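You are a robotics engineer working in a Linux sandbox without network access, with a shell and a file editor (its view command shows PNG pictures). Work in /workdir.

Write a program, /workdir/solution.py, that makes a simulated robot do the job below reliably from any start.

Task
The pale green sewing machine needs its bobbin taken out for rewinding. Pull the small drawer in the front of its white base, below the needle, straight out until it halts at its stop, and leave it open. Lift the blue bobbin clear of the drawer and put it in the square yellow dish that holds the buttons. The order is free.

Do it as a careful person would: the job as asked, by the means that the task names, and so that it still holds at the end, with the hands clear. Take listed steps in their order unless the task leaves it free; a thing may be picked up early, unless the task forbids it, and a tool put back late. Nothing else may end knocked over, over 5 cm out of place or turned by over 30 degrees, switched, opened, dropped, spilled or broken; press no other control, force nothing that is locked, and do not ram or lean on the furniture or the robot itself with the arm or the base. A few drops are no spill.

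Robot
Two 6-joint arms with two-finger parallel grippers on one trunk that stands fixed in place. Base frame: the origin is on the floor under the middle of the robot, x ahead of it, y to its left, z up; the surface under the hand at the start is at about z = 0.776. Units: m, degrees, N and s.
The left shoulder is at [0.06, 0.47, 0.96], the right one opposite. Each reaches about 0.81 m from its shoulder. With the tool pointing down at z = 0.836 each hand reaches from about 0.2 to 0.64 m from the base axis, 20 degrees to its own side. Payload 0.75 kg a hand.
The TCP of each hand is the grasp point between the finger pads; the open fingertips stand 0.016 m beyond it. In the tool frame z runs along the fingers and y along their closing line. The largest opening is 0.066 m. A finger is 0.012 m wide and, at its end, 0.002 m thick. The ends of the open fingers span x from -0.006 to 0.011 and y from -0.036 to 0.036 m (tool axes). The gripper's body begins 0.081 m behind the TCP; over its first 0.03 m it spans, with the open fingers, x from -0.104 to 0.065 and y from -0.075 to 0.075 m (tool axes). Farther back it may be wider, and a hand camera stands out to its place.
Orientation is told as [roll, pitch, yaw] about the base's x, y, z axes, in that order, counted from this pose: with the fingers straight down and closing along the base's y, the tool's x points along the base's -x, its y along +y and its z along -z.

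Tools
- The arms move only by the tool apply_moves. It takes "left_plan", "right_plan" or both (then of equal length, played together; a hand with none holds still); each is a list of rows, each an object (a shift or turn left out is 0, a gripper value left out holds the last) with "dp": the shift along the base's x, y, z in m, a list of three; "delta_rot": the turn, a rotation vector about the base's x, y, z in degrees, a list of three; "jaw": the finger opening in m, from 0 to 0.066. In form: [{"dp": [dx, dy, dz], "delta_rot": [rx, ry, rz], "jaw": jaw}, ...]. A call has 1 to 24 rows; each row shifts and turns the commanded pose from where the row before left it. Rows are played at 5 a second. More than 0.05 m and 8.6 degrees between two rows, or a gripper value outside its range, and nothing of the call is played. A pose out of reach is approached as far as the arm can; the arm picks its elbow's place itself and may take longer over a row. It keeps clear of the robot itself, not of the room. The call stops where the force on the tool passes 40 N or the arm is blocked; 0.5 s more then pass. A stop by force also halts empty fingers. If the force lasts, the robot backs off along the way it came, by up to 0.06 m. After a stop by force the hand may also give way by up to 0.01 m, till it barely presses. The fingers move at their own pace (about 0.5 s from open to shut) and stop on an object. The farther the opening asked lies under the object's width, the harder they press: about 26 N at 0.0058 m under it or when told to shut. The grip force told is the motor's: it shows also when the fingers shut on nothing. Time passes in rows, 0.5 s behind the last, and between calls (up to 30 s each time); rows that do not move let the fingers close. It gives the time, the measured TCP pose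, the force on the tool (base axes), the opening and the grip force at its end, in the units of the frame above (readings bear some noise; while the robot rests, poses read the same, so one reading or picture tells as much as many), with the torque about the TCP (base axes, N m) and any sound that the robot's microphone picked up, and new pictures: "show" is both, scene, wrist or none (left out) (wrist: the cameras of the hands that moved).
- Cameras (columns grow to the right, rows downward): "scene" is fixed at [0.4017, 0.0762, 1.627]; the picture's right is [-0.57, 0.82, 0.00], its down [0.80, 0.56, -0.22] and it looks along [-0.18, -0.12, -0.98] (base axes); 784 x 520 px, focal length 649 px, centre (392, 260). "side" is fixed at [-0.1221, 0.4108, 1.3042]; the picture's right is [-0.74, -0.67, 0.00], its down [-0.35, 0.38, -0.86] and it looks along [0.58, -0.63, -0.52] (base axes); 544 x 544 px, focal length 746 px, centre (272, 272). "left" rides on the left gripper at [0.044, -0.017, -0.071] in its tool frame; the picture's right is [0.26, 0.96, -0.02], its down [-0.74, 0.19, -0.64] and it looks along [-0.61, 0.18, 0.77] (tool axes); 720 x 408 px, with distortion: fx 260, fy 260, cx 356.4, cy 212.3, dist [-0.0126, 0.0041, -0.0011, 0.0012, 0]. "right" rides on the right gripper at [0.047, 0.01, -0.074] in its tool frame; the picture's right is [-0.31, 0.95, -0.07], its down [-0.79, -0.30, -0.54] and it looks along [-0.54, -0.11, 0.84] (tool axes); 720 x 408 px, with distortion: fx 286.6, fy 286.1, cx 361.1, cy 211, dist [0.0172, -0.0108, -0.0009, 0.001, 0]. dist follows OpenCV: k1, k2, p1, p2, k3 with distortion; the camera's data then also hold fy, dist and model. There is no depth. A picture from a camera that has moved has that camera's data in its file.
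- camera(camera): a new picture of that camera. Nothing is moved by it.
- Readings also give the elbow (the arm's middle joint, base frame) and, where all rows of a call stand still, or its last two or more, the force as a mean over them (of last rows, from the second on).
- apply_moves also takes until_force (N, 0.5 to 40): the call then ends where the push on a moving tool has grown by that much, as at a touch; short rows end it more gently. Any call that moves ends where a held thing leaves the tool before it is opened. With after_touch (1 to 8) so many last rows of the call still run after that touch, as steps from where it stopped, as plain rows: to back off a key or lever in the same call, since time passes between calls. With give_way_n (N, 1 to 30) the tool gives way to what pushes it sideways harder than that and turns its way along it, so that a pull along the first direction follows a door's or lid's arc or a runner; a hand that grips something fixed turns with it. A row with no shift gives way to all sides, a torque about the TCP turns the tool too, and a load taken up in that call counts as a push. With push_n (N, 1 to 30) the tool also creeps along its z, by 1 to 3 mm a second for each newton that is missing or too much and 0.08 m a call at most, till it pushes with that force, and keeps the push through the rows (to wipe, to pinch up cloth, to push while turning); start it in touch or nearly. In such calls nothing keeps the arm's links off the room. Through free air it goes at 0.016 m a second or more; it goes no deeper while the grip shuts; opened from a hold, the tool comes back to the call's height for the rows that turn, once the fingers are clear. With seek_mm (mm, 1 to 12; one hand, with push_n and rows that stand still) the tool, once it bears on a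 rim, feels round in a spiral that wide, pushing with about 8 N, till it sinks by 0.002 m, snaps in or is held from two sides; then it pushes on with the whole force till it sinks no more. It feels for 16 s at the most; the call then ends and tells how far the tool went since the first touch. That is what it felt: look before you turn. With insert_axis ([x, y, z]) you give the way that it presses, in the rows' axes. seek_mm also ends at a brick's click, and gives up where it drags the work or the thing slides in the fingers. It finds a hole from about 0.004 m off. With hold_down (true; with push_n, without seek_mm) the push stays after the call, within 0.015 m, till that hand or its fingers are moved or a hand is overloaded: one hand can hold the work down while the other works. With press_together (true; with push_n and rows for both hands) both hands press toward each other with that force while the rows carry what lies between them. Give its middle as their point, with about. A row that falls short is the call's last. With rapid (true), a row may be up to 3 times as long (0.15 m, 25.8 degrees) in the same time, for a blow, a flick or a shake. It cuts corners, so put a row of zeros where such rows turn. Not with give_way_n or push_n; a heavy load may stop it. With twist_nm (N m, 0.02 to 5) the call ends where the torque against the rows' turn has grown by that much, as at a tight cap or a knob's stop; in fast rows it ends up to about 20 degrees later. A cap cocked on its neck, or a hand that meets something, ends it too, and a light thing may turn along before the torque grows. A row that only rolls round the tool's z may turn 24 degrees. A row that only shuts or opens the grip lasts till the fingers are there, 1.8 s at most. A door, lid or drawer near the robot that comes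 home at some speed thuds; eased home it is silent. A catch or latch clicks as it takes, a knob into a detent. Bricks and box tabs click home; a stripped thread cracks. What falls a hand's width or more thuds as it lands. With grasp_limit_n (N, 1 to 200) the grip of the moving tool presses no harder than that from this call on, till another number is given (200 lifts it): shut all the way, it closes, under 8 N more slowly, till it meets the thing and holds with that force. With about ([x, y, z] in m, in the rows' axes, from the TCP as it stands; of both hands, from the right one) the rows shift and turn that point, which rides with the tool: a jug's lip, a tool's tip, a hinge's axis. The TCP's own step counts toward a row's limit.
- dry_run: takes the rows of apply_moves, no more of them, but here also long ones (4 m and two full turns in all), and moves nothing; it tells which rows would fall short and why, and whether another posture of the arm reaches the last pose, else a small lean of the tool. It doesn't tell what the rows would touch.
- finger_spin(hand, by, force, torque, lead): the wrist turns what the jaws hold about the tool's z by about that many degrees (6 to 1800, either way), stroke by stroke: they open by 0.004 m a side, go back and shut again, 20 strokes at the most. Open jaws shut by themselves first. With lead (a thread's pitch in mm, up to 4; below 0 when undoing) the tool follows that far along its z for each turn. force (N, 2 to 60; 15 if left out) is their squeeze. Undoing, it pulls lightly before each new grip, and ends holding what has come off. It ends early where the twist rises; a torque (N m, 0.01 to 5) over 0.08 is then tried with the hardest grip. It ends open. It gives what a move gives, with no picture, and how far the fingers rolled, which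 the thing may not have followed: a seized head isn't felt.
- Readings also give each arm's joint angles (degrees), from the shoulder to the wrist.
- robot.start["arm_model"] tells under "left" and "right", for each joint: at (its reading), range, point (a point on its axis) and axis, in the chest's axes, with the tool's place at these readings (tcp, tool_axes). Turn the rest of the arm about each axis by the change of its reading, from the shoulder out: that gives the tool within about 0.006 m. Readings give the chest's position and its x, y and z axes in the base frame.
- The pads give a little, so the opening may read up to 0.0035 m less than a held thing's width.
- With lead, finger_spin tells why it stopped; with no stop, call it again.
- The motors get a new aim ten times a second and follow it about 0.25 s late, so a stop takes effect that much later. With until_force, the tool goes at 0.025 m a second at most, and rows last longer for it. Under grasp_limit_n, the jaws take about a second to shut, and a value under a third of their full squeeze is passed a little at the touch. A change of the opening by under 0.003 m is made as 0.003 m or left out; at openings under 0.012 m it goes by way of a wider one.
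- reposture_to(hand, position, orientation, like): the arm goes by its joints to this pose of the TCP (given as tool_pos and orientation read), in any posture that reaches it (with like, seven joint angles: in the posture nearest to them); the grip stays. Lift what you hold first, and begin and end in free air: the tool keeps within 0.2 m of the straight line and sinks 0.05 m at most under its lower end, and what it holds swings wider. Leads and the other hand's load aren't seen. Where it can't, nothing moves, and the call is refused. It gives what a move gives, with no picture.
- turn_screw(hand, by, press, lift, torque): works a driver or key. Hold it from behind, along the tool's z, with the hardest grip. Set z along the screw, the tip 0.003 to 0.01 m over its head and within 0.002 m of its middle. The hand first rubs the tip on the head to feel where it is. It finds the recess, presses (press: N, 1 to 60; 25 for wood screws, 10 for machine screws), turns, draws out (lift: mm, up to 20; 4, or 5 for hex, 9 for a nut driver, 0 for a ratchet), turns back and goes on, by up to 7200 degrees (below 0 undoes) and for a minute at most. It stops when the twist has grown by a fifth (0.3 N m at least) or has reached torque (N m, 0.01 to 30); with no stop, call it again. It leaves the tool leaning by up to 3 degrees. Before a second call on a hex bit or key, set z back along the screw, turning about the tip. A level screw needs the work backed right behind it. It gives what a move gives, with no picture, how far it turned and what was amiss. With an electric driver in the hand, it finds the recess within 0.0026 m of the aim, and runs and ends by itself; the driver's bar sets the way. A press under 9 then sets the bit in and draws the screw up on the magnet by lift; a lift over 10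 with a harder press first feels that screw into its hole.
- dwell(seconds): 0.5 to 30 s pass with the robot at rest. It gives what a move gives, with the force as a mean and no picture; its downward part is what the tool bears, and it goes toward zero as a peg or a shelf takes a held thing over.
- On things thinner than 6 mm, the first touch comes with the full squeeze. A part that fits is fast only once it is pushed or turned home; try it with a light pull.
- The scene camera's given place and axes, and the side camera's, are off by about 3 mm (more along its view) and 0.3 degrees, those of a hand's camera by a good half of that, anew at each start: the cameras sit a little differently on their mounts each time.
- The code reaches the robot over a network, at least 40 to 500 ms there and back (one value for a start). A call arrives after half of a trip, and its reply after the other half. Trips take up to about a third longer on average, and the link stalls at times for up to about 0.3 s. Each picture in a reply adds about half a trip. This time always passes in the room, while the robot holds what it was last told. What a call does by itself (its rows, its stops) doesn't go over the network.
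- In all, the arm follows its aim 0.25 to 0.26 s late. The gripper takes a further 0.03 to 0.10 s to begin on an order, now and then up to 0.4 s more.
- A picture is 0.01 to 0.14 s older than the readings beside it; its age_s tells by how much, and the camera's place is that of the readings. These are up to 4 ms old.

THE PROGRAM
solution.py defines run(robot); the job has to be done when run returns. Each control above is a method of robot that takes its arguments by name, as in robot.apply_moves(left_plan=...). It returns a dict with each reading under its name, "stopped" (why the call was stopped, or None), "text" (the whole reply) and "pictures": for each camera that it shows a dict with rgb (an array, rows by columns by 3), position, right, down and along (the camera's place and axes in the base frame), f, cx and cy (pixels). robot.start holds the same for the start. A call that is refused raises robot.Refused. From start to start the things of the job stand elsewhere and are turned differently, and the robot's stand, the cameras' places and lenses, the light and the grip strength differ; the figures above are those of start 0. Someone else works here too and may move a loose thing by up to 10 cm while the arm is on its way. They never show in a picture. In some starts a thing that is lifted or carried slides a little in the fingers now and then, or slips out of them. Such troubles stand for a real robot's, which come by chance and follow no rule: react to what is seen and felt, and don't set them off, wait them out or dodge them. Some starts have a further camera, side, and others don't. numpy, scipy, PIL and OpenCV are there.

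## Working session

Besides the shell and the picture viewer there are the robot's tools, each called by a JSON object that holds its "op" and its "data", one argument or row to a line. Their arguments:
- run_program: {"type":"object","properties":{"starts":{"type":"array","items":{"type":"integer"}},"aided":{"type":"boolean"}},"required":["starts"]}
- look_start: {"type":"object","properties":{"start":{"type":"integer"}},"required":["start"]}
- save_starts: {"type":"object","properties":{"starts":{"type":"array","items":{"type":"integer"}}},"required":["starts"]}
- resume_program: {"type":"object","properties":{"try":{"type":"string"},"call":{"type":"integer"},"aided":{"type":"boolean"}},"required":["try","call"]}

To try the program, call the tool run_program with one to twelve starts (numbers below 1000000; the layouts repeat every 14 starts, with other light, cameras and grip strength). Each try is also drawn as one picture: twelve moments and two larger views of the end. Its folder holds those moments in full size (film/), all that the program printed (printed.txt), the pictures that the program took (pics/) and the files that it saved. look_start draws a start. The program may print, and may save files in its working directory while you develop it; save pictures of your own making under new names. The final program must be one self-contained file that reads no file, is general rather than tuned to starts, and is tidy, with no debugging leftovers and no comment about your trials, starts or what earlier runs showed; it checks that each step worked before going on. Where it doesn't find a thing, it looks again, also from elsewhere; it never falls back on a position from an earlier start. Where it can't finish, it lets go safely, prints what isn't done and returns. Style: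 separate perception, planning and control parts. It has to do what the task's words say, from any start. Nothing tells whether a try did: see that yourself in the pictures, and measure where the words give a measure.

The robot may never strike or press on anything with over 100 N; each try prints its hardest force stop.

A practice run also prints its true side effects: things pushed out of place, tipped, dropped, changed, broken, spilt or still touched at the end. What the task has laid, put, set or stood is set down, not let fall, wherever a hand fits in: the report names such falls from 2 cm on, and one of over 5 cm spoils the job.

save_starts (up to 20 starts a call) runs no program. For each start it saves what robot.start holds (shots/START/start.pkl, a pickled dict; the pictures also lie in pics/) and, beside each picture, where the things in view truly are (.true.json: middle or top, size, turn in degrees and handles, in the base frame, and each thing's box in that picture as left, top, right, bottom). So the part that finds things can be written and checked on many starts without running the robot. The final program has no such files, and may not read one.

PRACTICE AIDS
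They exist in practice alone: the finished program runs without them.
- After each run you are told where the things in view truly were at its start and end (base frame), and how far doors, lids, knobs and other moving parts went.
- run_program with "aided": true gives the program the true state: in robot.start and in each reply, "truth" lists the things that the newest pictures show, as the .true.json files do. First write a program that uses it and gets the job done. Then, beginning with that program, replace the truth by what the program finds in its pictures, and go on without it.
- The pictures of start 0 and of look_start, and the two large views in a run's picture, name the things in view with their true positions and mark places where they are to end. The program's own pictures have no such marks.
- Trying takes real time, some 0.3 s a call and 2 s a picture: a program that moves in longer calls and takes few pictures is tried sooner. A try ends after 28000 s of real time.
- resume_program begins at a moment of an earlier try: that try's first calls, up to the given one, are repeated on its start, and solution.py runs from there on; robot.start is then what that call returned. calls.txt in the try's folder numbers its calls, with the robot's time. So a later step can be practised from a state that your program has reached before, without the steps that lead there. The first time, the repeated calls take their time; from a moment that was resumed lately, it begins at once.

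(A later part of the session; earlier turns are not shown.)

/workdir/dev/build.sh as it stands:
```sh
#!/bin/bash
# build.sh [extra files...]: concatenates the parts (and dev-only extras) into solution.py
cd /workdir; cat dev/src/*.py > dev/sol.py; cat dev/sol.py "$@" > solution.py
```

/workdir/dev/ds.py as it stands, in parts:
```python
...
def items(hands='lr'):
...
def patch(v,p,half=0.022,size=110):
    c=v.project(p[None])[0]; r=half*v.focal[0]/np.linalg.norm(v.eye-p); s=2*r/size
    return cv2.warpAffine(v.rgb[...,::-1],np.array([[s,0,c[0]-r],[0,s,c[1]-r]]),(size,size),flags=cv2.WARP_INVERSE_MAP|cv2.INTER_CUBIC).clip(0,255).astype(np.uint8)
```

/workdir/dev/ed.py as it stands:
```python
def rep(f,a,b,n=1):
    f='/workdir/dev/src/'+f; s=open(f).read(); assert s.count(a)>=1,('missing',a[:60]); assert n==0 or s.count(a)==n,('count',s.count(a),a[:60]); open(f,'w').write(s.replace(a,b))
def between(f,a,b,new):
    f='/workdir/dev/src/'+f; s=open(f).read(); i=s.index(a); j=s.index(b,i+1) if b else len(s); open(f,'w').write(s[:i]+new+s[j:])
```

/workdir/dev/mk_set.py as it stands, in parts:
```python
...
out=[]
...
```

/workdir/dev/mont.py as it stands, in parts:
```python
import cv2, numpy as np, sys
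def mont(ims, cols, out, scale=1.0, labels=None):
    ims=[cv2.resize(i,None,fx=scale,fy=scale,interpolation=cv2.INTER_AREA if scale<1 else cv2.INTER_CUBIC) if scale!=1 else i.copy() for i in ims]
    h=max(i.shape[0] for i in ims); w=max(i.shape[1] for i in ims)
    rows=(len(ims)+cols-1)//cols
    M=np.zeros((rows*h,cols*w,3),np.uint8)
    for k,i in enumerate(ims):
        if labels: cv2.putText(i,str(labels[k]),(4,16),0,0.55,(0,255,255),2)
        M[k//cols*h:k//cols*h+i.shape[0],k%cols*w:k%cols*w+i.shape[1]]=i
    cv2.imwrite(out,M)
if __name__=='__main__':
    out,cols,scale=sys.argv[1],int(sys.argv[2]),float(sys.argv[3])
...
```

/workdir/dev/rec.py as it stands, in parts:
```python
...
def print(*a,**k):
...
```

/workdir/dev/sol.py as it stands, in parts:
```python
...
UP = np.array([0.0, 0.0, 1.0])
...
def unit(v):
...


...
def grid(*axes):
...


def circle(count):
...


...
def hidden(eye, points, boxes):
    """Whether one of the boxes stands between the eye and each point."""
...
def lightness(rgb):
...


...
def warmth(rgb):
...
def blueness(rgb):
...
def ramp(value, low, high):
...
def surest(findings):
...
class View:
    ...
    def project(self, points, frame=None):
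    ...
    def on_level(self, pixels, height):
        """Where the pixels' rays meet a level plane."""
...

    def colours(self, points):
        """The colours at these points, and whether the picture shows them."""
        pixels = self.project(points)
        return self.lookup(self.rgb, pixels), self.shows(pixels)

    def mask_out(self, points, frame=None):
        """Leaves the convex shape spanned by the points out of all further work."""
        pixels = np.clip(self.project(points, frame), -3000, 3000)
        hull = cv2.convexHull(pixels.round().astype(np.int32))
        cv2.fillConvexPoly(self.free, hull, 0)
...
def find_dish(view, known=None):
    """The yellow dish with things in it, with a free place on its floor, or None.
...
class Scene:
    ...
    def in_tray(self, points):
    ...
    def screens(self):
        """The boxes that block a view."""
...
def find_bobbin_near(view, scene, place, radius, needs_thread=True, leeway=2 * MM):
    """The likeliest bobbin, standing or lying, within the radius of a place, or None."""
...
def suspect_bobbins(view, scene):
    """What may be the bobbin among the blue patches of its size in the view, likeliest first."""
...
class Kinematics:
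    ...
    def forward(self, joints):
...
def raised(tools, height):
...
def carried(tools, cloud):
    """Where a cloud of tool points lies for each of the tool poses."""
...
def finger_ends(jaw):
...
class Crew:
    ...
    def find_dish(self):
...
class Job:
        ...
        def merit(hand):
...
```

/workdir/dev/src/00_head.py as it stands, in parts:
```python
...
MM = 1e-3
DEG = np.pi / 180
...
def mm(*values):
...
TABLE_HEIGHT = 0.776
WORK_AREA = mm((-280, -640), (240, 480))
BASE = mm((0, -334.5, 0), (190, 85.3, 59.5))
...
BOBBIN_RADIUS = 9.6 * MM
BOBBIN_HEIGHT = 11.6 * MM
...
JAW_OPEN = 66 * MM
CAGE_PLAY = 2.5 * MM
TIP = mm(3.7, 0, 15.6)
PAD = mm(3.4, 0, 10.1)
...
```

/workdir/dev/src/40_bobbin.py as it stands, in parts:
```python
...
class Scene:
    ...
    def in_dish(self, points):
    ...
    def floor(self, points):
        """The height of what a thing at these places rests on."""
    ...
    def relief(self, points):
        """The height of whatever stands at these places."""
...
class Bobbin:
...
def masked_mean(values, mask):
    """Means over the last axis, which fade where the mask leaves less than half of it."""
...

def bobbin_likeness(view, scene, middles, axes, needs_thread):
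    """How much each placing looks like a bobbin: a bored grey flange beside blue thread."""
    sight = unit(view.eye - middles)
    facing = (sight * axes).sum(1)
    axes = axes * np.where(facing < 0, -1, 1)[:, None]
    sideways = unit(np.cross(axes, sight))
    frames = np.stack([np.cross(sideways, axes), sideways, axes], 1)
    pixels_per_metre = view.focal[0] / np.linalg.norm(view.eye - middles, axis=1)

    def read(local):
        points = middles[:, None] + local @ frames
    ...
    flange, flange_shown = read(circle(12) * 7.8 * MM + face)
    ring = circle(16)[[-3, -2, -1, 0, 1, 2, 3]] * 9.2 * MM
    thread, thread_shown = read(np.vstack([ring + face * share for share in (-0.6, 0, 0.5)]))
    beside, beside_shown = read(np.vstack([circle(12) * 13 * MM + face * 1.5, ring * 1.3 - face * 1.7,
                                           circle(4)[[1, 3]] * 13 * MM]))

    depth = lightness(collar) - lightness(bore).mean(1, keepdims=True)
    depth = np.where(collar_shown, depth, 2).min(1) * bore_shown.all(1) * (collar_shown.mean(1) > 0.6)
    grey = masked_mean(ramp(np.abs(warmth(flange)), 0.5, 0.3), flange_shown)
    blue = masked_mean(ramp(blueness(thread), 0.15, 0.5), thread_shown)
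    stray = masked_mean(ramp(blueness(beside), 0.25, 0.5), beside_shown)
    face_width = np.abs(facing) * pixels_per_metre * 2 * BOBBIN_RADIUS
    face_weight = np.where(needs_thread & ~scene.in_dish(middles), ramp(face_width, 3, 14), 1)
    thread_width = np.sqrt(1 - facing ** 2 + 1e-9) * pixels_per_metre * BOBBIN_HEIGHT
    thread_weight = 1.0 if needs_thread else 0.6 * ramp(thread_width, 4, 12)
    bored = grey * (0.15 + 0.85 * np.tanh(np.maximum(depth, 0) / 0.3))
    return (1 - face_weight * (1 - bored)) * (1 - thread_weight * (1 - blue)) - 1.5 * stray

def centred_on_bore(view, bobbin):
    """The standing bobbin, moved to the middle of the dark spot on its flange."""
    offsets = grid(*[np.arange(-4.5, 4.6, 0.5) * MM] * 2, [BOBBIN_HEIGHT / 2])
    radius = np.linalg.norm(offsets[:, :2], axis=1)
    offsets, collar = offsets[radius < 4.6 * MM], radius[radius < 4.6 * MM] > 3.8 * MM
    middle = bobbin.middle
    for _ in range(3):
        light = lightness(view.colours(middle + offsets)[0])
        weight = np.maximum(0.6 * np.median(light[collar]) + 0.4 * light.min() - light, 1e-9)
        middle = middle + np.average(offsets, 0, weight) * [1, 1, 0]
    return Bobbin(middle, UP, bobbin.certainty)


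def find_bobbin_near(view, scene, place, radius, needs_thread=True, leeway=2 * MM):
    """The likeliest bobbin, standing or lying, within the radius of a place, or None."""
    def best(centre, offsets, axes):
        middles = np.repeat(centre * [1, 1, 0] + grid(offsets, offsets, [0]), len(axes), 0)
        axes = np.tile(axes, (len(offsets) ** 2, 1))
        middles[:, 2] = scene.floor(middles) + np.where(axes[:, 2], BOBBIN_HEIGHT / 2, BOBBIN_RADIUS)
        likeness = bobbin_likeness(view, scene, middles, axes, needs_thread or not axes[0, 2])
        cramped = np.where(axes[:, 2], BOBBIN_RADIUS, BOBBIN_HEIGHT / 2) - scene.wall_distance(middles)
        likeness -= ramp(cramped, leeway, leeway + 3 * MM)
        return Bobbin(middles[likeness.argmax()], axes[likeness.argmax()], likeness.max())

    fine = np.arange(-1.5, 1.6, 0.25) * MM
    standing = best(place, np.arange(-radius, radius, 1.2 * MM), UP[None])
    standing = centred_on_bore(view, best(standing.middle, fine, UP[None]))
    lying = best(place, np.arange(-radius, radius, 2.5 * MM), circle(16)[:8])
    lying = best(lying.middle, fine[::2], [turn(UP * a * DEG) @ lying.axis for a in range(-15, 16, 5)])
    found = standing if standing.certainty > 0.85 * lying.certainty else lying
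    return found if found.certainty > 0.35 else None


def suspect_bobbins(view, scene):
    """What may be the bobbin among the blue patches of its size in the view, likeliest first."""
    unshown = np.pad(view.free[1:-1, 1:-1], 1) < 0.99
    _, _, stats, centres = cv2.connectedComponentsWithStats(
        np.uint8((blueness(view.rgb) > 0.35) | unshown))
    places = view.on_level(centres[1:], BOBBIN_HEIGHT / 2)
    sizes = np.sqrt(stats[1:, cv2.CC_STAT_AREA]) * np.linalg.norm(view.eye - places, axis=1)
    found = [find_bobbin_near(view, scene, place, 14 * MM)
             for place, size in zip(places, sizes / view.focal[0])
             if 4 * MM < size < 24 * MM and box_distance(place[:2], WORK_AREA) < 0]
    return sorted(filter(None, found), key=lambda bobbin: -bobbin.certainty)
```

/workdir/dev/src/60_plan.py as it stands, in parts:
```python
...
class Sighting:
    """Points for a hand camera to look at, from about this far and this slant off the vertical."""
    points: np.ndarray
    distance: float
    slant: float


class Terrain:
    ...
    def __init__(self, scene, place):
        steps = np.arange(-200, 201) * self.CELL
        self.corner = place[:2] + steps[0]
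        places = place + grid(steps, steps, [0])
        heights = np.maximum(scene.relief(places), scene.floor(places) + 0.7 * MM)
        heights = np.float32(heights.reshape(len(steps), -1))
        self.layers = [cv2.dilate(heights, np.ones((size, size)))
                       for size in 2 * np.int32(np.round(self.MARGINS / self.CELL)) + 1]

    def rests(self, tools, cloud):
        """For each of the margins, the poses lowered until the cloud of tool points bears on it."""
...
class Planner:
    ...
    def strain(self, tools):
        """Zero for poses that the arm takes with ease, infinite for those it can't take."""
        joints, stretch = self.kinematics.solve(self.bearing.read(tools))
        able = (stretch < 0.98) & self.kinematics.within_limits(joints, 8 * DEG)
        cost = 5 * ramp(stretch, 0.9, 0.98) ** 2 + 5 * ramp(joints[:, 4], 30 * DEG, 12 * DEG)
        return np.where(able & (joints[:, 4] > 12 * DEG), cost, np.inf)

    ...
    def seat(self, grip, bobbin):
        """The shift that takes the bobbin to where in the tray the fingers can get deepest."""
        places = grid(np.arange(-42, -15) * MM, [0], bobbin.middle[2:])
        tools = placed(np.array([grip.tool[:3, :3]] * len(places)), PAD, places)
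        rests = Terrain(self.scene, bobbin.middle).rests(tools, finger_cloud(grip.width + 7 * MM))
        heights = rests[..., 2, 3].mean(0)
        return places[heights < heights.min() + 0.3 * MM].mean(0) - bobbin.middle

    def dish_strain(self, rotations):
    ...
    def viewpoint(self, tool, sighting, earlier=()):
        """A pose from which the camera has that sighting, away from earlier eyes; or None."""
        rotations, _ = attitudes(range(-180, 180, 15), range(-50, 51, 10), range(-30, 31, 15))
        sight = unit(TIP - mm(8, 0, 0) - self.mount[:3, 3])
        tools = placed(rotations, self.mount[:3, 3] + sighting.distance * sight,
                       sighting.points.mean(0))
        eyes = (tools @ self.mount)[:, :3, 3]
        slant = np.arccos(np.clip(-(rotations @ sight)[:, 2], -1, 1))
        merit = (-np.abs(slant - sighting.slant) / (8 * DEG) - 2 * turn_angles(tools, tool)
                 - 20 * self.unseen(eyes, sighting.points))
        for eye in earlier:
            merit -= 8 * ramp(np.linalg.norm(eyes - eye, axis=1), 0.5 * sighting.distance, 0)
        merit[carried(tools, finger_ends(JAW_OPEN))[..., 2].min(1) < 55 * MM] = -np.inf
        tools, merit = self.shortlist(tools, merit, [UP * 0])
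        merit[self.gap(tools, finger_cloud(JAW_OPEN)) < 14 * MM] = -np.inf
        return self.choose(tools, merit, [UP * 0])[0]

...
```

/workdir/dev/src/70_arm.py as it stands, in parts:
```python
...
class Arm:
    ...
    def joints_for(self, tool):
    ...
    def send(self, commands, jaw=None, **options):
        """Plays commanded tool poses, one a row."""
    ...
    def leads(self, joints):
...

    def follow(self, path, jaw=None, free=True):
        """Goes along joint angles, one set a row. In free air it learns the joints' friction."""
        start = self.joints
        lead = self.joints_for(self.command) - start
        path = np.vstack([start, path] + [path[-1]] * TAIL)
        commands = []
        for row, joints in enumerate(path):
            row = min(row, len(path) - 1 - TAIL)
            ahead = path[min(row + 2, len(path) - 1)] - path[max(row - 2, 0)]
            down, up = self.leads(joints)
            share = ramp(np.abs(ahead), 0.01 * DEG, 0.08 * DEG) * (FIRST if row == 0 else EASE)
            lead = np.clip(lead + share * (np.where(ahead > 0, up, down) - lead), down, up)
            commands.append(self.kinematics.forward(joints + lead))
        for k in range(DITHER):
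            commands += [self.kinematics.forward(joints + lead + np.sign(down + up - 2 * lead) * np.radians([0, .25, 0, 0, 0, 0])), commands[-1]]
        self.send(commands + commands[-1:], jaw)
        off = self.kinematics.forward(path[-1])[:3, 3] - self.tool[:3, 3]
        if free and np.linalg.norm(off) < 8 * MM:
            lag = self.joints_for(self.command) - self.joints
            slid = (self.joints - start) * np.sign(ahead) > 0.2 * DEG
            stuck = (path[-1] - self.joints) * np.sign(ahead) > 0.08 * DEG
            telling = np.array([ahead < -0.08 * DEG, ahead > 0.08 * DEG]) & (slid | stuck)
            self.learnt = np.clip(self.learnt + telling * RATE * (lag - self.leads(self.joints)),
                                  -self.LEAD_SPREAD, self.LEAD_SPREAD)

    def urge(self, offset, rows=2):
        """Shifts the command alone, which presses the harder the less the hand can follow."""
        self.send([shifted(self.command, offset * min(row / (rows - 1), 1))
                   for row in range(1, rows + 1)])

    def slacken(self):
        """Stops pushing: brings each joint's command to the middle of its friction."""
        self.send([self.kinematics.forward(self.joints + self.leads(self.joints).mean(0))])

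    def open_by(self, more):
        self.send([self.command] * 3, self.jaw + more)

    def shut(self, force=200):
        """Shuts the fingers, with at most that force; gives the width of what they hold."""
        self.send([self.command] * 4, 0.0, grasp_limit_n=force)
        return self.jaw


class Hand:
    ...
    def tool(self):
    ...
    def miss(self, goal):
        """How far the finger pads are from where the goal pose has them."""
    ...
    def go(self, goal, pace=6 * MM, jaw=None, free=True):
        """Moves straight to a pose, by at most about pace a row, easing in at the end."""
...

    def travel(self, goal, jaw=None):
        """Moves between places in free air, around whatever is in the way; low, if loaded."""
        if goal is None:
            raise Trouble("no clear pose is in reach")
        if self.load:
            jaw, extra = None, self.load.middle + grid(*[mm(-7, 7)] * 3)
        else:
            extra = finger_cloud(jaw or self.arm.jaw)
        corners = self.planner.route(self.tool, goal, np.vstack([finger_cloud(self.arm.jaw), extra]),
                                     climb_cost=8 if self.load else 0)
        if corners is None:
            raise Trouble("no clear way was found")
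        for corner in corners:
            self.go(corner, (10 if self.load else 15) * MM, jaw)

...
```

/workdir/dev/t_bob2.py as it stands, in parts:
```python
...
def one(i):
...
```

```bash
cd /workdir && cat > dev/tmp.py <<'EOF'
import sys; sys.path.insert(0,'dev')
from ed import *
# ---- control
between('70_arm.py','    def follow(self','    def urge(','''    def follow(self, path, jaw=None, free=True):
        """Goes along joint angles, one set a row. In free air it learns the joints' friction."""
        start = self.joints
        lead = self.joints_for(self.command) - start
        path, last = np.vstack([start, path]), len(path)
        commands = []
        for row in np.minimum(np.arange(last + 4), last):
            ahead = path[min(row + 2, last)] - path[max(row - 2, 0)]
            down, up = self.leads(path[row])
            share = 0.6 * ramp(np.abs(ahead), 0.01 * DEG, 0.08 * DEG)
            lead = np.clip(lead + share * (np.where(ahead > 0, up, down) - lead), down, up)
            commands.append(self.kinematics.forward(path[row] + lead))
        self.send(commands + commands[-1:], jaw)
        off = self.kinematics.forward(path[-1])[:3, 3] - self.tool[:3, 3]
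        if free and np.linalg.norm(off) < 8 * MM:
            lag = self.joints_for(self.command) - self.joints
            slid = (self.joints - start) * np.sign(ahead) > 0.2 * DEG
            stuck = (path[-1] - self.joints) * np.sign(ahead) > 0.08 * DEG
            telling = np.array([ahead < -0.08 * DEG, ahead > 0.08 * DEG]) & (slid | stuck)
            self.learnt = np.clip(self.learnt + 0.3 * telling * (lag - self.leads(self.joints)),
                                  -self.LEAD_SPREAD, self.LEAD_SPREAD)

    def turn_command(self, change):
        """Gently adds these angles to the joints' commands."""
        start = self.joints_for(self.command)
        self.send([self.kinematics.forward(start + share * change) for share in (0.5, 0.85, 1, 1)])

''')
between('70_arm.py','    def slacken(self','    def shut(','''    def slacken(self):
        """Stops pushing: brings each joint's command to the middle of its friction."""
        self.turn_command(self.joints + self.leads(self.joints).mean(0)
                          - self.joints_for(self.command))

    def open_by(self, more):
        self.send([self.command] * 3, self.jaw + more)

''')
rep('70_arm.py','''    def travel(self, goal''','''    def descend(self, goal):
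        """Comes down to a pose exactly, by stopping short of it and creeping the rest."""
        self.go(raised(goal, 3.5 * MM), 3 * MM, free=False)
        joints = self.arm.joints_for(self.bearing.read(goal))
        for _ in range(5):
            height = self.miss(goal)[2]
            if height < 0.5 * MM:
                return
            self.arm.turn_command((joints - self.arm.joints) * min(0.85, 3 * MM / height))

    def travel(self, goal''')
# ---- planning
rep('60_plan.py','''    distance: float
    slant: float
''','''    distance: float
    slant: float
    finger_height: float = 55 * MM
''')
rep('60_plan.py','''        merit[carried(tools, finger_ends(JAW_OPEN))[..., 2].min(1) < 55 * MM] = -np.inf
''','''        lowest = carried(tools, finger_ends(JAW_OPEN))[..., 2].min(1)
        merit[lowest < sighting.finger_height] = -np.inf
''')
rep('60_plan.py','''        heights = np.maximum(scene.relief(places), scene.floor(places) + 0.7 * MM)
''','''        relief = scene.relief(places)
        heights = relief + np.where(relief > scene.floor(places), 1.2 * MM, 0.7 * MM)
''')
rep('60_plan.py','cost = 5 * ramp(stretch, 0.9, 0.98) ** 2','cost = 7 * ramp(stretch, 0.9, 0.98) ** 2')
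rep('60_plan.py','''        heights = rests[..., 2, 3].mean(0)
        return places[heights < heights.min() + 0.3 * MM].mean(0) - bobbin.middle
''','''        cost = rests[..., 2, 3].mean(0) / MM + np.minimum(self.strain(tools), 20)
        return places[cost < cost.min() + 0.5].mean(0) - bobbin.middle
''')
# ---- bobbin perception
rep('00_head.py','WORK_AREA = mm((-280, -640), (240, 480))','WORK_AREA = mm((-240, -560), (240, 480))')
rep('00_head.py','CAGE_PLAY = 2.5 * MM\n','')
rep('40_bobbin.py','''def bobbin_likeness(view, scene, middles, axes, needs_thread):
    """How much each placing looks like a bobbin: a bored grey flange beside blue thread."""
''','''def bobbin_likeness(view, scene, middles, axes, strict):
    """How much each placing looks like a bobbin: a bored steel flange beside blue thread.

    Unless strict, the flange will do for a standing bobbin and the thread for a lying one.
    """
    standing = axes[0, 2] > 0.5
''')
between('40_bobbin.py','    grey = masked_mean','\n\ndef centred_on_bore','''    plain = ramp(np.abs(warmth(flange)), 0.5, 0.3) if standing else ramp(blueness(flange), 0.3, 0.1)
    bored = masked_mean(plain, flange_shown) * (0.15 + 0.85 * np.tanh(np.maximum(depth, 0) / 0.3))
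    blue = masked_mean(ramp(blueness(thread), 0.15, 0.5), thread_shown)
    stray = masked_mean(ramp(blueness(beside), 0.25, 0.5), beside_shown)
    if standing and not strict:
        thread_width = np.sqrt(1 - facing ** 2 + 1e-9) * pixels_per_metre * BOBBIN_HEIGHT
        blue = 1 - (1 - blue) * 0.6 * ramp(thread_width, 4, 12)
    elif not strict:
        face_width = np.abs(facing) * pixels_per_metre * 2 * BOBBIN_RADIUS
        bored = 1 - (1 - bored) * np.where(scene.in_dish(middles), 1, ramp(face_width, 3, 14))
    return bored * blue - 1.5 * stray
''')
rep('40_bobbin.py','radius, needs_thread=True, leeway','radius, strict=False, leeway')
rep('40_bobbin.py','axes, needs_thread or not axes[0, 2])','axes, strict)')
EOF
python dev/tmp.py; cat dev/t_bob2.py; cat dev/mk_set.py; cat dev/ds.py
```

```text
from ds import *
import sol,time
from multiprocessing import Pool
cv2.setNumThreads(1)
IT=[x for x in items() if x[1]['ext']>.04 and x[1]['bob'][2]<.032]
def one(i):
    v,o=IT[i]; S=o['scene']; p=o['bob']; out=[]
    top=p+circle(8)*.005+UP*.006; vis=(v.colours(top)[1]&~hidden(v.eye,top,S.screens())).mean()
    d=find_dish(v,S.dish)
    if d: S.dish=d
    for kind,f in(('tray',lambda:find_bobbin_near(v,S,mm(-24,0,0),24*MM,False)),('dish',lambda:d and find_bobbin_near(v,S,d.middle,55*MM,False)),('blob',lambda:surest(suspect_bobbins(v,S)))):
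        b=f(); there={'tray':S.in_tray(p),'dish':S.in_dish(p) and d is not None,'blob':True}[kind]
        out.append((kind,o['name'],vis*there,b.certainty if b else 0,np.linalg.norm(b.middle-p)*1e3 if b else -1,np.linalg.norm(v.eye-p)*1e3,patch(v,b.middle if b else p),b and b.upright))
    return out
R=sum(Pool(2).map(one,range(len(IT))),[]); ims=[];lab=[]
for k in('tray','dish','blob'):
    r=[x for x in R if x[0]==k]; tp=[x[3] for x in r if 0<=x[4]<14]; fp=sorted([x for x in r if x[4]>=14],key=lambda x:-x[3]); fn=[x for x in r if x[2]>.9 and not(0<=x[4]<14 and x[3]>.5)]
    print(k,'TP',len(tp),np.percentile(tp,[0,10,25,50,90]).round(2),'FP',len(fp),[round(float(x[3]),2) for x in fp[:12]],'weak',len(fn))
    for tag,L in(('FP',fp[:10]),('FN',fn[:14 if k!='blob' else 0])):
        for x in L: ims.append(x[6]); lab.append('%s%s%s %.2f'%(tag,k[0],'' if x[7] else 'L',x[3]))
    print('  FP',[x[1][4:] for x in fp[:10]]); print('  FN',[x[1][4:] for x in fn[:14]])
mont(ims,14,'/workdir/dev/a.png',1,lab)
"""collects hand views with truth from runs -> dev/set.pkl (list of dicts)"""
import sys,pickle,glob; sys.path.insert(0,'/workdir/dev')
from rv import *
out=[]
for d in sorted(glob.glob('/workdir/runs/0*_start*/rec.pkl')):
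    d=d[9:-8]
    try: R,V=load(d)
    except Exception as e: print(d,e); continue
    if R['M'] is None: continue
    M=R['M']; last=None
    for v in V:
        T=v.l['truth']
        if 'fitted bobbin' not in T or 'button saucer' not in T: continue
        key=np.r_[v.eye*1000,np.array(T['fitted bobbin']['centre'])*1000]
        if v.l['hand'][0] in 'lr' and any(o['run']==d and np.abs(o['key']-key).max()<9 for o in out): continue
        f=v.frame
        if v.l['hand'][0] not in 'lr': f=inverse(M)@camera_pose(v.pic)
        out.append(dict(run=d,n=v.l['n'],key=key,hand=v.l['hand'],pic=v.pic,frame=f,free=np.packbits(v.free>.99,axis=1),T=T,M=M,e=v.l['e'],jaw=v.l.get('jaw'),dish=v.l['dish'],exp=v.l['exp'],mount=v.l.get('mount')))
pickle.dump(out,open('/workdir/dev/set.pkl','wb')); print(len(out))
import sys,pickle; sys.path.insert(0,'/workdir/dev')
from sol import *
from mont import mont
def items(hands='lr'):
    for o in pickle.load(open('/workdir/dev/set.pkl','rb')):
        if o['hand'][0] not in hands: continue
        v=View(o['pic'],o['frame']); v.free=np.unpackbits(o['free'],axis=1)[:,:v.free.shape[1]].astype(np.float32)
        T=o['T']; iM=inverse(o['M']); d=T['button saucer']
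        o['bob']=apply(iM,T['fitted bobbin']['centre']); o['tilt']=T['fitted bobbin'].get('tilt'); o['dishc']=apply(iM,d['centre'])*[1,1,0]
        o['ext']=T['sewing machine bobbin drawer']['now']; o['name']='%s:%s %d'%(o['run'][5:8],o['run'].split('start')[1],o['n'])
        o['scene']=Scene(o['M'],o['ext'],o['dish'] and Dish(*o['dish']))
        yield v,o
def patch(v,p,half=0.022,size=110):
    c=v.project(p[None])[0]; r=half*v.focal[0]/np.linalg.norm(v.eye-p); s=2*r/size
    return cv2.warpAffine(v.rgb[...,::-1],np.array([[s,0,c[0]-r],[0,s,c[1]-r]]),(size,size),flags=cv2.WARP_INVERSE_MAP|cv2.INTER_CUBIC).clip(0,255).astype(np.uint8)
```

```bash
cd /workdir && dev/build.sh && python dev/mk_set.py && cat > dev/t_bob3.py <<'EOF'
from ds import *
import sol,time
from multiprocessing import Pool
cv2.setNumThreads(1)
IT=[x for x in items() if x[1]['ext']>.04 and x[1]['bob'][2]<.032]
def one(i):
    v,o=IT[i]; S=o['scene']; p=o['bob']; out=[]
    top=p+circle(8)*.005+UP*.006; vis=(v.colours(top)[1]&~hidden(v.eye,top,S.screens())).mean()
    d=find_dish(v,S.dish)
    if d: S.dish=d
    sus=suspect_bobbins(v,S)
    for kind,f in(('dish',lambda:d and find_bobbin_near(v,S,d.middle,60*MM,True)),('sus',lambda:surest(sus)),('conf',lambda:surest([find_bobbin_near(v,S,s.middle,30*MM,True) for s in sus]))):
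        b=f(); there={'dish':S.in_dish(p) and d is not None}.get(kind,not S.in_tray(p))
        out.append((kind,o['name'],vis*there*(o['jaw']>.06),b.certainty if b else 0,np.linalg.norm(b.middle-p)*1e3 if b else -1,np.linalg.norm(v.eye-p)*1e3,patch(v,b.middle if b else p),b and b.upright))
    return out
R=sum(Pool(2).map(one,range(len(IT))),[]); ims=[];lab=[]
for k in('dish','sus','conf'):
    r=[x for x in R if x[0]==k]; tp=[x[3] for x in r if 0<=x[4]<14]; fp=sorted([x for x in r if x[4]>=14],key=lambda x:-x[3]); fn=[x for x in r if x[2]>.9 and x[5]<220 and not(0<=x[4]<14 and x[3]>.45)]
    print(k,'TP',len(tp),np.percentile(tp,[0,10,25,50,90]).round(2),'FP',len(fp),[round(float(x[3]),2) for x in fp[:12]],'weak',len(fn))
    for tag,L in(('FP',fp[:10]),('FN',fn[:14])):
        for x in L: ims.append(x[6]); lab.append('%s%s%s %.2f'%(tag,k[0],'' if x[7] else 'L',x[3]))
    print('  FP',[x[1] for x in fp[:10]]); print('  FN',[x[1] for x in fn[:14]])
mont(ims,12,'/workdir/dev/a.png',1,lab)
EOF
cd dev && time python t_bob3.py
```

```text
490
dish TP 14 [0.39 0.41 0.47 0.59 0.76] FP 1 [0.39] weak 14
  FP ['011:13 98']
  FN ['010:3 95', '011:0 237', '011:11 67', '011:13 98', '011:4 65', '011:5 176', '011:7 133', '011:7 144', '011:7 198', '011:7 204', '011:7 212', '011:7 314', '011:7 529', '011:8 64']
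sus TP 65 [0.37 0.61 0.67 0.76 0.86] FP 39 [0.7, 0.67, 0.66, 0.62, 0.55, 0.52, 0.5, 0.5, 0.47, 0.47, 0.47, 0.46] weak 14
  FP ['011:7 521', '011:7 164', '011:7 237', '011:7 224', '011:0 237', '010:0 85', '011:7 326', '011:7 248', '011:13 100', '010:5 66']
  FN ['010:3 95', '011:0 237', '011:11 67', '011:13 98', '011:4 65', '011:5 176', '011:7 133', '011:7 144', '011:7 198', '011:7 204', '011:7 212', '011:7 314', '011:7 529', '011:8 64']
conf TP 43 [0.35 0.39 0.44 0.63 0.78] FP 2 [0.41, 0.38] weak 15
  FP ['011:13 98', '011:7 133']
  FN ['010:3 95', '011:0 237', '011:11 67', '011:13 98', '011:4 65', '011:5 176', '011:7 93', '011:7 133', '011:7 144', '011:7 198', '011:7 204', '011:7 212', '011:7 314', '011:7 529']
real	3m7.005s
user	5m29.892s
sys	0m6.394s
```

View /workdir/dev/a.png

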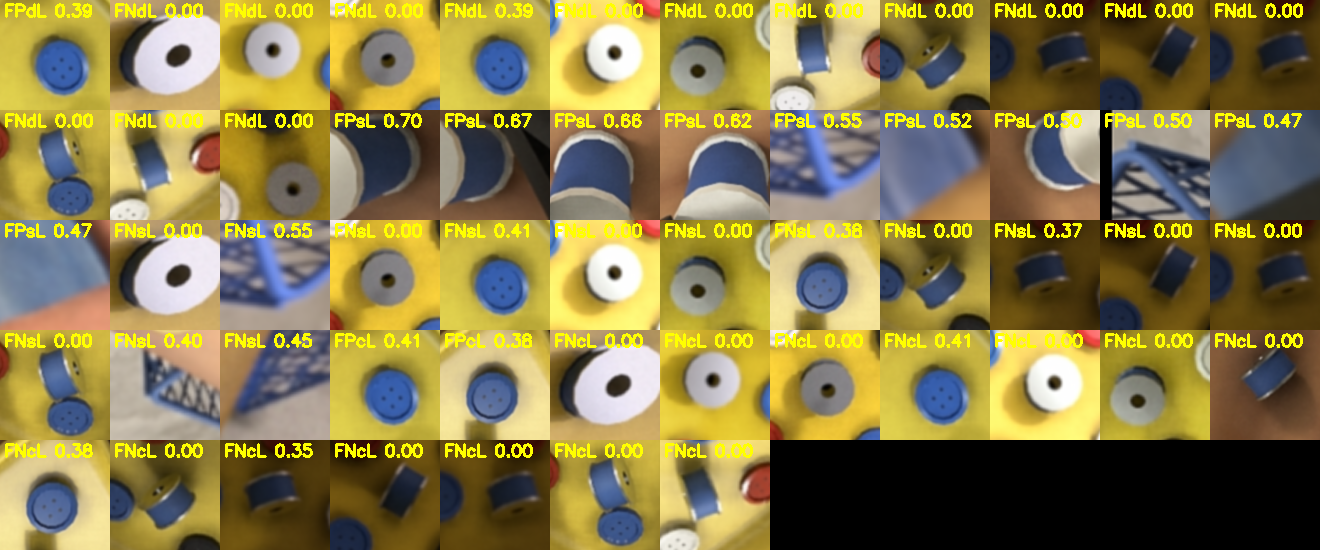

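```bash
cd /workdir && cat > dev/tmp.py <<'EOF'
import sys; sys.path.insert(0,'dev')
from ed import *
between('40_bobbin.py','def bobbin_likeness','\n\ndef centred_on_bore','''def bobbin_likeness(view, scene, middles, axes, needs_thread):
    """How much each placing looks like the bobbin.

    Lying, it is told by the shape of its band of blue thread. Standing, it is told by its
    bored grey flange, and by as much of the thread as must show or is asked for.
    """
    sight = unit(view.eye - middles)
    facing = (sight * axes).sum(1)
    axes = axes * np.where(facing < 0, -1, 1)[:, None]
    sideways = unit(np.cross(axes, sight))
    frames = np.stack([np.cross(sideways, axes), sideways, axes], 1)

    def read(local):
        points = middles[:, None] + local @ frames
        colours, shown = view.colours(points)
        return colours, shown & ~hidden(view.eye, points, scene.screens())

    def blue_share(local, least):
        colours, shown = read(np.vstack(local))
        return masked_mean(ramp(blueness(colours), least, 0.5), shown)

    face = UP * BOBBIN_HEIGHT / 2
    arc = circle(16)[[-3, -2, -1, 0, 1, 2, 3]] * 9.2 * MM
    thread = blue_share([arc + face * share for share in (-0.6, 0, 0.5)], 0.15)
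    beside = blue_share([grid([0], mm(-12, 12), mm(-3, 0, 3))], 0.25)
    if not axes[0, 2]:
        return thread - beside - 2 * blue_share([arc - face * 1.25, arc + face * 1.25], 0.25)

    bore, bore_shown = read(circle(5) * 1.3 * MM + face)
    collar, collar_shown = read(circle(8) * 4.2 * MM + face)
    flange, flange_shown = read(circle(12) * 7.8 * MM + face)
    depth = lightness(collar) - lightness(bore).mean(1, keepdims=True)
    depth = np.where(collar_shown, depth, 2).min(1) * bore_shown.all(1) * (collar_shown.mean(1) > 0.6)
    grey = masked_mean(ramp(np.abs(warmth(flange)), 0.5, 0.3), flange_shown)
    bored = grey * (0.15 + 0.85 * np.tanh(np.maximum(depth, 0) / 0.3))
    thread_pixels = (np.sqrt(1 - facing ** 2 + 1e-9) * BOBBIN_HEIGHT * view.focal[0]
                     / np.linalg.norm(view.eye - middles, axis=1))
    thread_weight = 1.0 if needs_thread else 0.6 * ramp(thread_pixels, 4, 12)
    around = blue_share([circle(12) * 13 * MM + face * 1.5, arc * 1.3 - face * 1.7], 0.25)
    return bored * (1 - thread_weight * (1 - thread)) - 1.3 * around - 0.3 * beside
''')
rep('40_bobbin.py','radius, strict=False, leeway','radius, needs_thread=False, leeway')
rep('40_bobbin.py','axes, strict)','axes, needs_thread)')
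rep('40_bobbin.py','place, 14 * MM)','place, 14 * MM, needs_thread=True)')
EOF
python dev/tmp.py; dev/build.sh; cd dev; python - <<'EOF'
s=open('t_bob3.py').read()
s=s.replace("('dish',lambda:d and find_bobbin_near(v,S,d.middle,60*MM,True))","('dish',lambda:d and find_bobbin_near(v,S,d.middle,60*MM))").replace("('conf',lambda:surest([find_bobbin_near(v,S,s.middle,30*MM,True) for s in sus]))","('tray',lambda:find_bobbin_near(v,S,mm(-24,0,0),24*MM))").replace("'conf'","'tray'").replace("{'dish':","{'tray':S.in_tray(p),'dish':").replace("*(o['jaw']>.06)","*(o['jaw']>.024)")
s=s.replace("    for tag,L","    print('  lying TP',sorted(round(float(x[3]),2) for x in r if 0<=x[4]<14 and not x[7]))\n    for tag,L")
s=s.replace("b and b.upright))","b and b.upright,o['tilt']))").replace("('FN',fn[:14]))","('FN',fn[:10]),('OR',[x for x in r if 0<=x[4]<14 and x[7]!=(min(x[8],180-x[8])<30)][:8]))")
open('t_bob3.py','w').write(s)
EOF
time python t_bob3.py
```

```text
dish TP 36 [0.5  0.54 0.63 0.71 0.94] FP 16 [1.0, 1.0, 0.76, 0.74, 0.69, 0.67, 0.66, 0.64, 0.57, 0.56, 0.52, 0.48] weak 2
  lying TP [0.5, 0.5, 0.53, 0.53, 0.61, 0.63, 0.64, 0.67, 0.68, 0.74, 0.76, 0.76, 0.78, 0.78, 0.78, 0.79, 0.83]
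  FP ['010:3 79', '010:3 82', '010:12 100', '010:0 115', '010:0 111', '011:0 141', '010:0 106', '011:7 169', '010:0 35', '011:7 331']
  FN ['010:3 79', '010:3 82']
sus TP 53 [0.35 0.41 0.49 0.67 0.83] FP 22 [0.76, 0.65, 0.62, 0.6, 0.58, 0.57, 0.56, 0.52, 0.51, 0.51, 0.49, 0.48] weak 13
  lying TP [0.47, 0.49, 0.53, 0.57, 0.63, 0.65, 0.68, 0.73, 0.74, 0.76, 0.77, 0.78, 0.78, 0.8, 0.83, 0.84, 0.84, 0.87, 0.9, 0.9, 0.91]
  FP ['011:7 326', '011:7 290', '011:7 248', '011:8 43', '011:7 262', '011:7 222', '011:7 333', '011:8 64', '011:13 98', '009:2 65']
  FN ['009:2 65', '010:1 77', '010:3 79', '010:3 82', '010:3 95', '010:6 70', '010:9 54', '011:0 237', '011:11 67', '011:13 98', '011:4 65', '011:5 176', '011:8 64']
tray TP 150 [0.37 0.46 0.63 0.75 0.9 ] FP 2 [0.39, 0.35] weak 12
  lying TP []
  FP ['011:13 100', '010:0 63']
  FN ['010:11 47', '010:5 38', '010:5 77', '010:8 42', '010:9 34', '011:3 46', '011:4 44', '011:5 44', '011:5 71', '011:5 133', '011:7 57', '011:7 78']
real	2m59.797s
user	5m32.970s
sys	0m6.213s
```

View /workdir/dev/a.png

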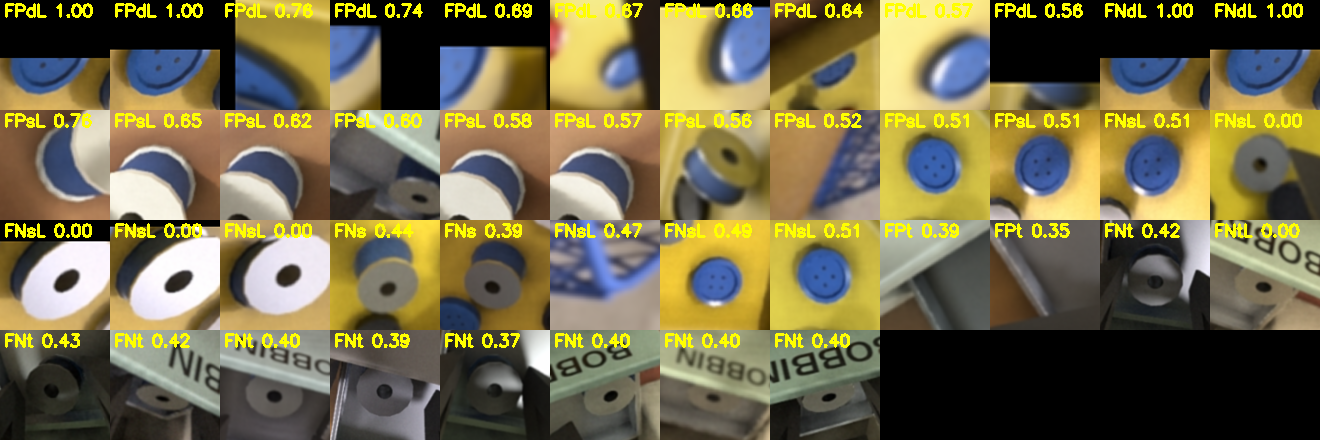

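```bash
cd /workdir && cat > dev/tmp.py <<'EOF'
import sys; sys.path.insert(0,'dev')
from ed import *
between('40_bobbin.py','def bobbin_likeness','\n\ndef centred_on_bore','''class Placings:
    """Places and axes that the bobbin might have, to be compared with a view."""

    FACE = UP * BOBBIN_HEIGHT / 2
    ARC = circle(16)[[-3, -2, -1, 0, 1, 2, 3]] * 9.2 * MM

    def __init__(self, view, scene, middles, axes):
        self.view, self.scene, self.middles = view, scene, middles
        sight = unit(view.eye - middles)
        self.facing = (sight * axes).sum(1)
        axes = axes * np.where(self.facing < 0, -1, 1)[:, None]
        sideways = unit(np.cross(axes, sight))
        self.frames = np.stack([np.cross(sideways, axes), sideways, axes], 1)

    def read(self, *local):
        """The colours at points whose x and z face the camera, and which of them are shown."""
        points = self.middles[:, None] + np.vstack(local) @ self.frames
        colours, shown = self.view.colours(points)
        return colours, shown & ~hidden(self.view.eye, points, self.scene.screens())

    def thread(self):
        colours, shown = self.read(*(self.ARC + self.FACE * share for share in (-0.6, 0, 0.5)))
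        return masked_mean(ramp(blueness(colours), 0.15, 0.5), shown)

    def stray_blue(self, *local, unshown=0.0):
        colours, shown = self.read(*local)
        return np.where(shown, ramp(blueness(colours), 0.25, 0.5), unshown).mean(1)

    def clutter(self):
        """For placings on the bare table, the share of their surroundings that isn't wood."""
        colours, shown = self.read(circle(12) * 13 * MM + self.FACE * 2.2)
        bare = ~self.scene.in_tray(self.middles) & ~self.scene.in_dish(self.middles)
        return bare * masked_mean(ramp(warmth(colours), 0.35, 0.2), shown)

    def lying_likeness(self):
        """Looks for a band of blue thread of just the bobbin's size."""
        ends = self.stray_blue(*(self.ARC[2:5] + self.FACE * end for end in (-1.15, 1.15)), unshown=0.7)
        sides = self.stray_blue(grid([0], mm(-12, 12), mm(-3, 0, 3)), unshown=0.3)
        return self.thread() - 1.5 * ends - sides - ramp(self.clutter(), 0.2, 1)

    def standing_likeness(self, needs_thread):
        """Looks for a bored grey flange, and for the thread if that must show or is asked for."""
        bore, bore_shown = self.read(circle(5) * 1.3 * MM + self.FACE)
        collar, collar_shown = self.read(circle(8) * 4.2 * MM + self.FACE)
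        flange, flange_shown = self.read(circle(12) * 7.8 * MM + self.FACE)
        depth = np.where(collar_shown, lightness(collar) - lightness(bore).mean(1, keepdims=True), 2)
        depth = depth.min(1) * bore_shown.all(1) * (collar_shown.mean(1) > 0.6)
        grey = masked_mean(ramp(np.abs(warmth(flange)), 0.5, 0.3), flange_shown)
        bored = grey * (0.15 + 0.85 * np.tanh(np.maximum(depth, 0) / 0.3))
        thread_pixels = (np.sqrt(1 - self.facing ** 2 + 1e-9) * BOBBIN_HEIGHT * self.view.focal[0]
                         / np.linalg.norm(self.view.eye - self.middles, axis=1))
        thread_weight = 1.0 if needs_thread else 0.6 * ramp(thread_pixels, 4, 12)
        stray = self.stray_blue(circle(12) * 13 * MM + self.FACE * 1.5, circle(4)[1::2] * 13 * MM,
                                self.ARC * 1.3 - self.FACE * 1.7)
        return bored * (1 - thread_weight * (1 - self.thread())) - 1.5 * stray
''')
rep('40_bobbin.py','''        likeness = bobbin_likeness(view, scene, middles, axes, needs_thread)
''','''        placings = Placings(view, scene, middles, axes)
        likeness = placings.standing_likeness(needs_thread) if axes[0, 2] else placings.lying_likeness()
''')
EOF
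python dev/tmp.py; dev/build.sh; cd dev; sed -i "s/,('tray',lambda:find_bobbin_near(v,S,mm(-24,0,0),24\*MM))//; s/for k in('dish','sus','tray')/for k in('dish','sus')/" t_bob3.py; time python t_bob3.py
```

```text
dish TP 39 [0.37 0.5  0.61 0.68 0.93] FP 9 [0.64, 0.43, 0.43, 0.41, 0.39, 0.38, 0.38, 0.36, 0.35] weak 0
  lying TP [0.37, 0.47, 0.5, 0.5, 0.53, 0.53, 0.61, 0.64, 0.66, 0.68, 0.74, 0.76, 0.78, 0.78, 0.78, 0.78, 0.79, 0.83]
  FP ['011:7 169', '011:13 110', '010:0 35', '010:0 111', '010:0 106', '009:2 32', '011:7 91', '011:0 141', '010:0 61']
  FN []
sus TP 54 [0.36 0.41 0.49 0.67 0.83] FP 17 [0.89, 0.65, 0.63, 0.59, 0.57, 0.56, 0.53, 0.52, 0.49, 0.48, 0.41, 0.39] weak 13
  lying TP [0.42, 0.47, 0.49, 0.53, 0.57, 0.65, 0.66, 0.68, 0.74, 0.76, 0.77, 0.78, 0.78, 0.78, 0.8, 0.83, 0.84, 0.84, 0.87, 0.9, 0.9, 0.91]
  FP ['011:7 326', '011:7 290', '011:7 248', '011:7 262', '011:7 222', '011:7 333', '011:8 64', '011:7 224', '011:0 237', '011:7 304']
  FN ['009:2 65', '010:1 77', '010:3 79', '010:3 82', '010:3 95', '010:6 70', '010:9 54', '011:0 237', '011:11 67', '011:13 98', '011:4 65', '011:5 176', '011:8 64']
real	2m17.289s
user	4m13.997s
sys	0m6.368s
```

View /workdir/dev/a.png

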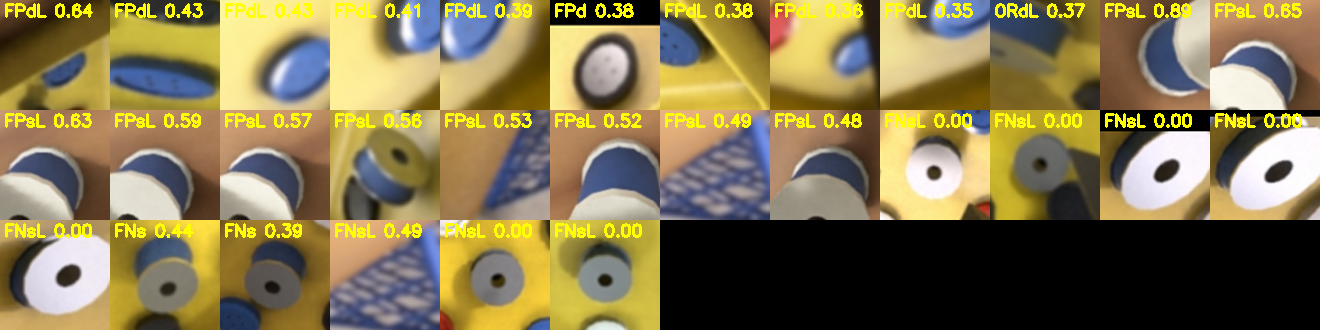

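```bash
cd /workdir && cat > dev/tmp.py <<'EOF'
import sys; sys.path.insert(0,'dev')
from ed import *
between('40_bobbin.py','    def read(self, *local)','    def thread(self)','''    def colours(self, points):
        colours, shown = self.view.colours(points)
        return colours, shown & ~hidden(self.view.eye, points, self.scene.screens())

    def read(self, *local):
        """The colours at points whose x and z face the camera, and which of them are shown."""
        return self.colours(self.middles[:, None] + np.vstack(local) @ self.frames)

''')
rep('40_bobbin.py','''        colours, shown = self.read(circle(12) * 13 * MM + self.FACE * 2.2)
''','''        behind = self.view.on_level(self.view.project(self.middles), 0)
        colours, shown = self.colours(behind[:, None] + circle(16) * 19 * MM)
''')
rep('40_bobbin.py','- ramp(self.clutter(), 0.2, 1)','- 1.8 * self.clutter()')
EOF
python dev/tmp.py; dev/build.sh; cd dev; sed -i "s/^IT=\[x for x in items() if /IT=[x for x in items() if x[1]['name'][:5] in ('011:7','011:0','011:8','010:5') and /" t_bob3.py; time python t_bob3.py
```

```text
dish TP 18 [0.5  0.52 0.62 0.75 0.88] FP 3 [0.64, 0.38, 0.36] weak 0
  lying TP [0.5, 0.5, 0.53, 0.53, 0.61, 0.64, 0.66, 0.68, 0.74, 0.76, 0.78, 0.78, 0.78, 0.78, 0.79, 0.83]
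  FP ['011:7 169', '011:7 91', '011:0 141']
  FN []
sus TP 29 [0.37 0.47 0.53 0.76 0.88] FP 1 [0.56] weak 2
  lying TP [0.42, 0.47, 0.49, 0.53, 0.57, 0.65, 0.66, 0.68, 0.74, 0.76, 0.77, 0.78, 0.78, 0.78, 0.8, 0.83, 0.84, 0.84, 0.87, 0.9, 0.9, 0.91]
  FP ['011:7 333']
  FN ['011:0 237', '011:8 64']
real	1m3.731s
user	1m56.137s
sys	0m3.347s
```

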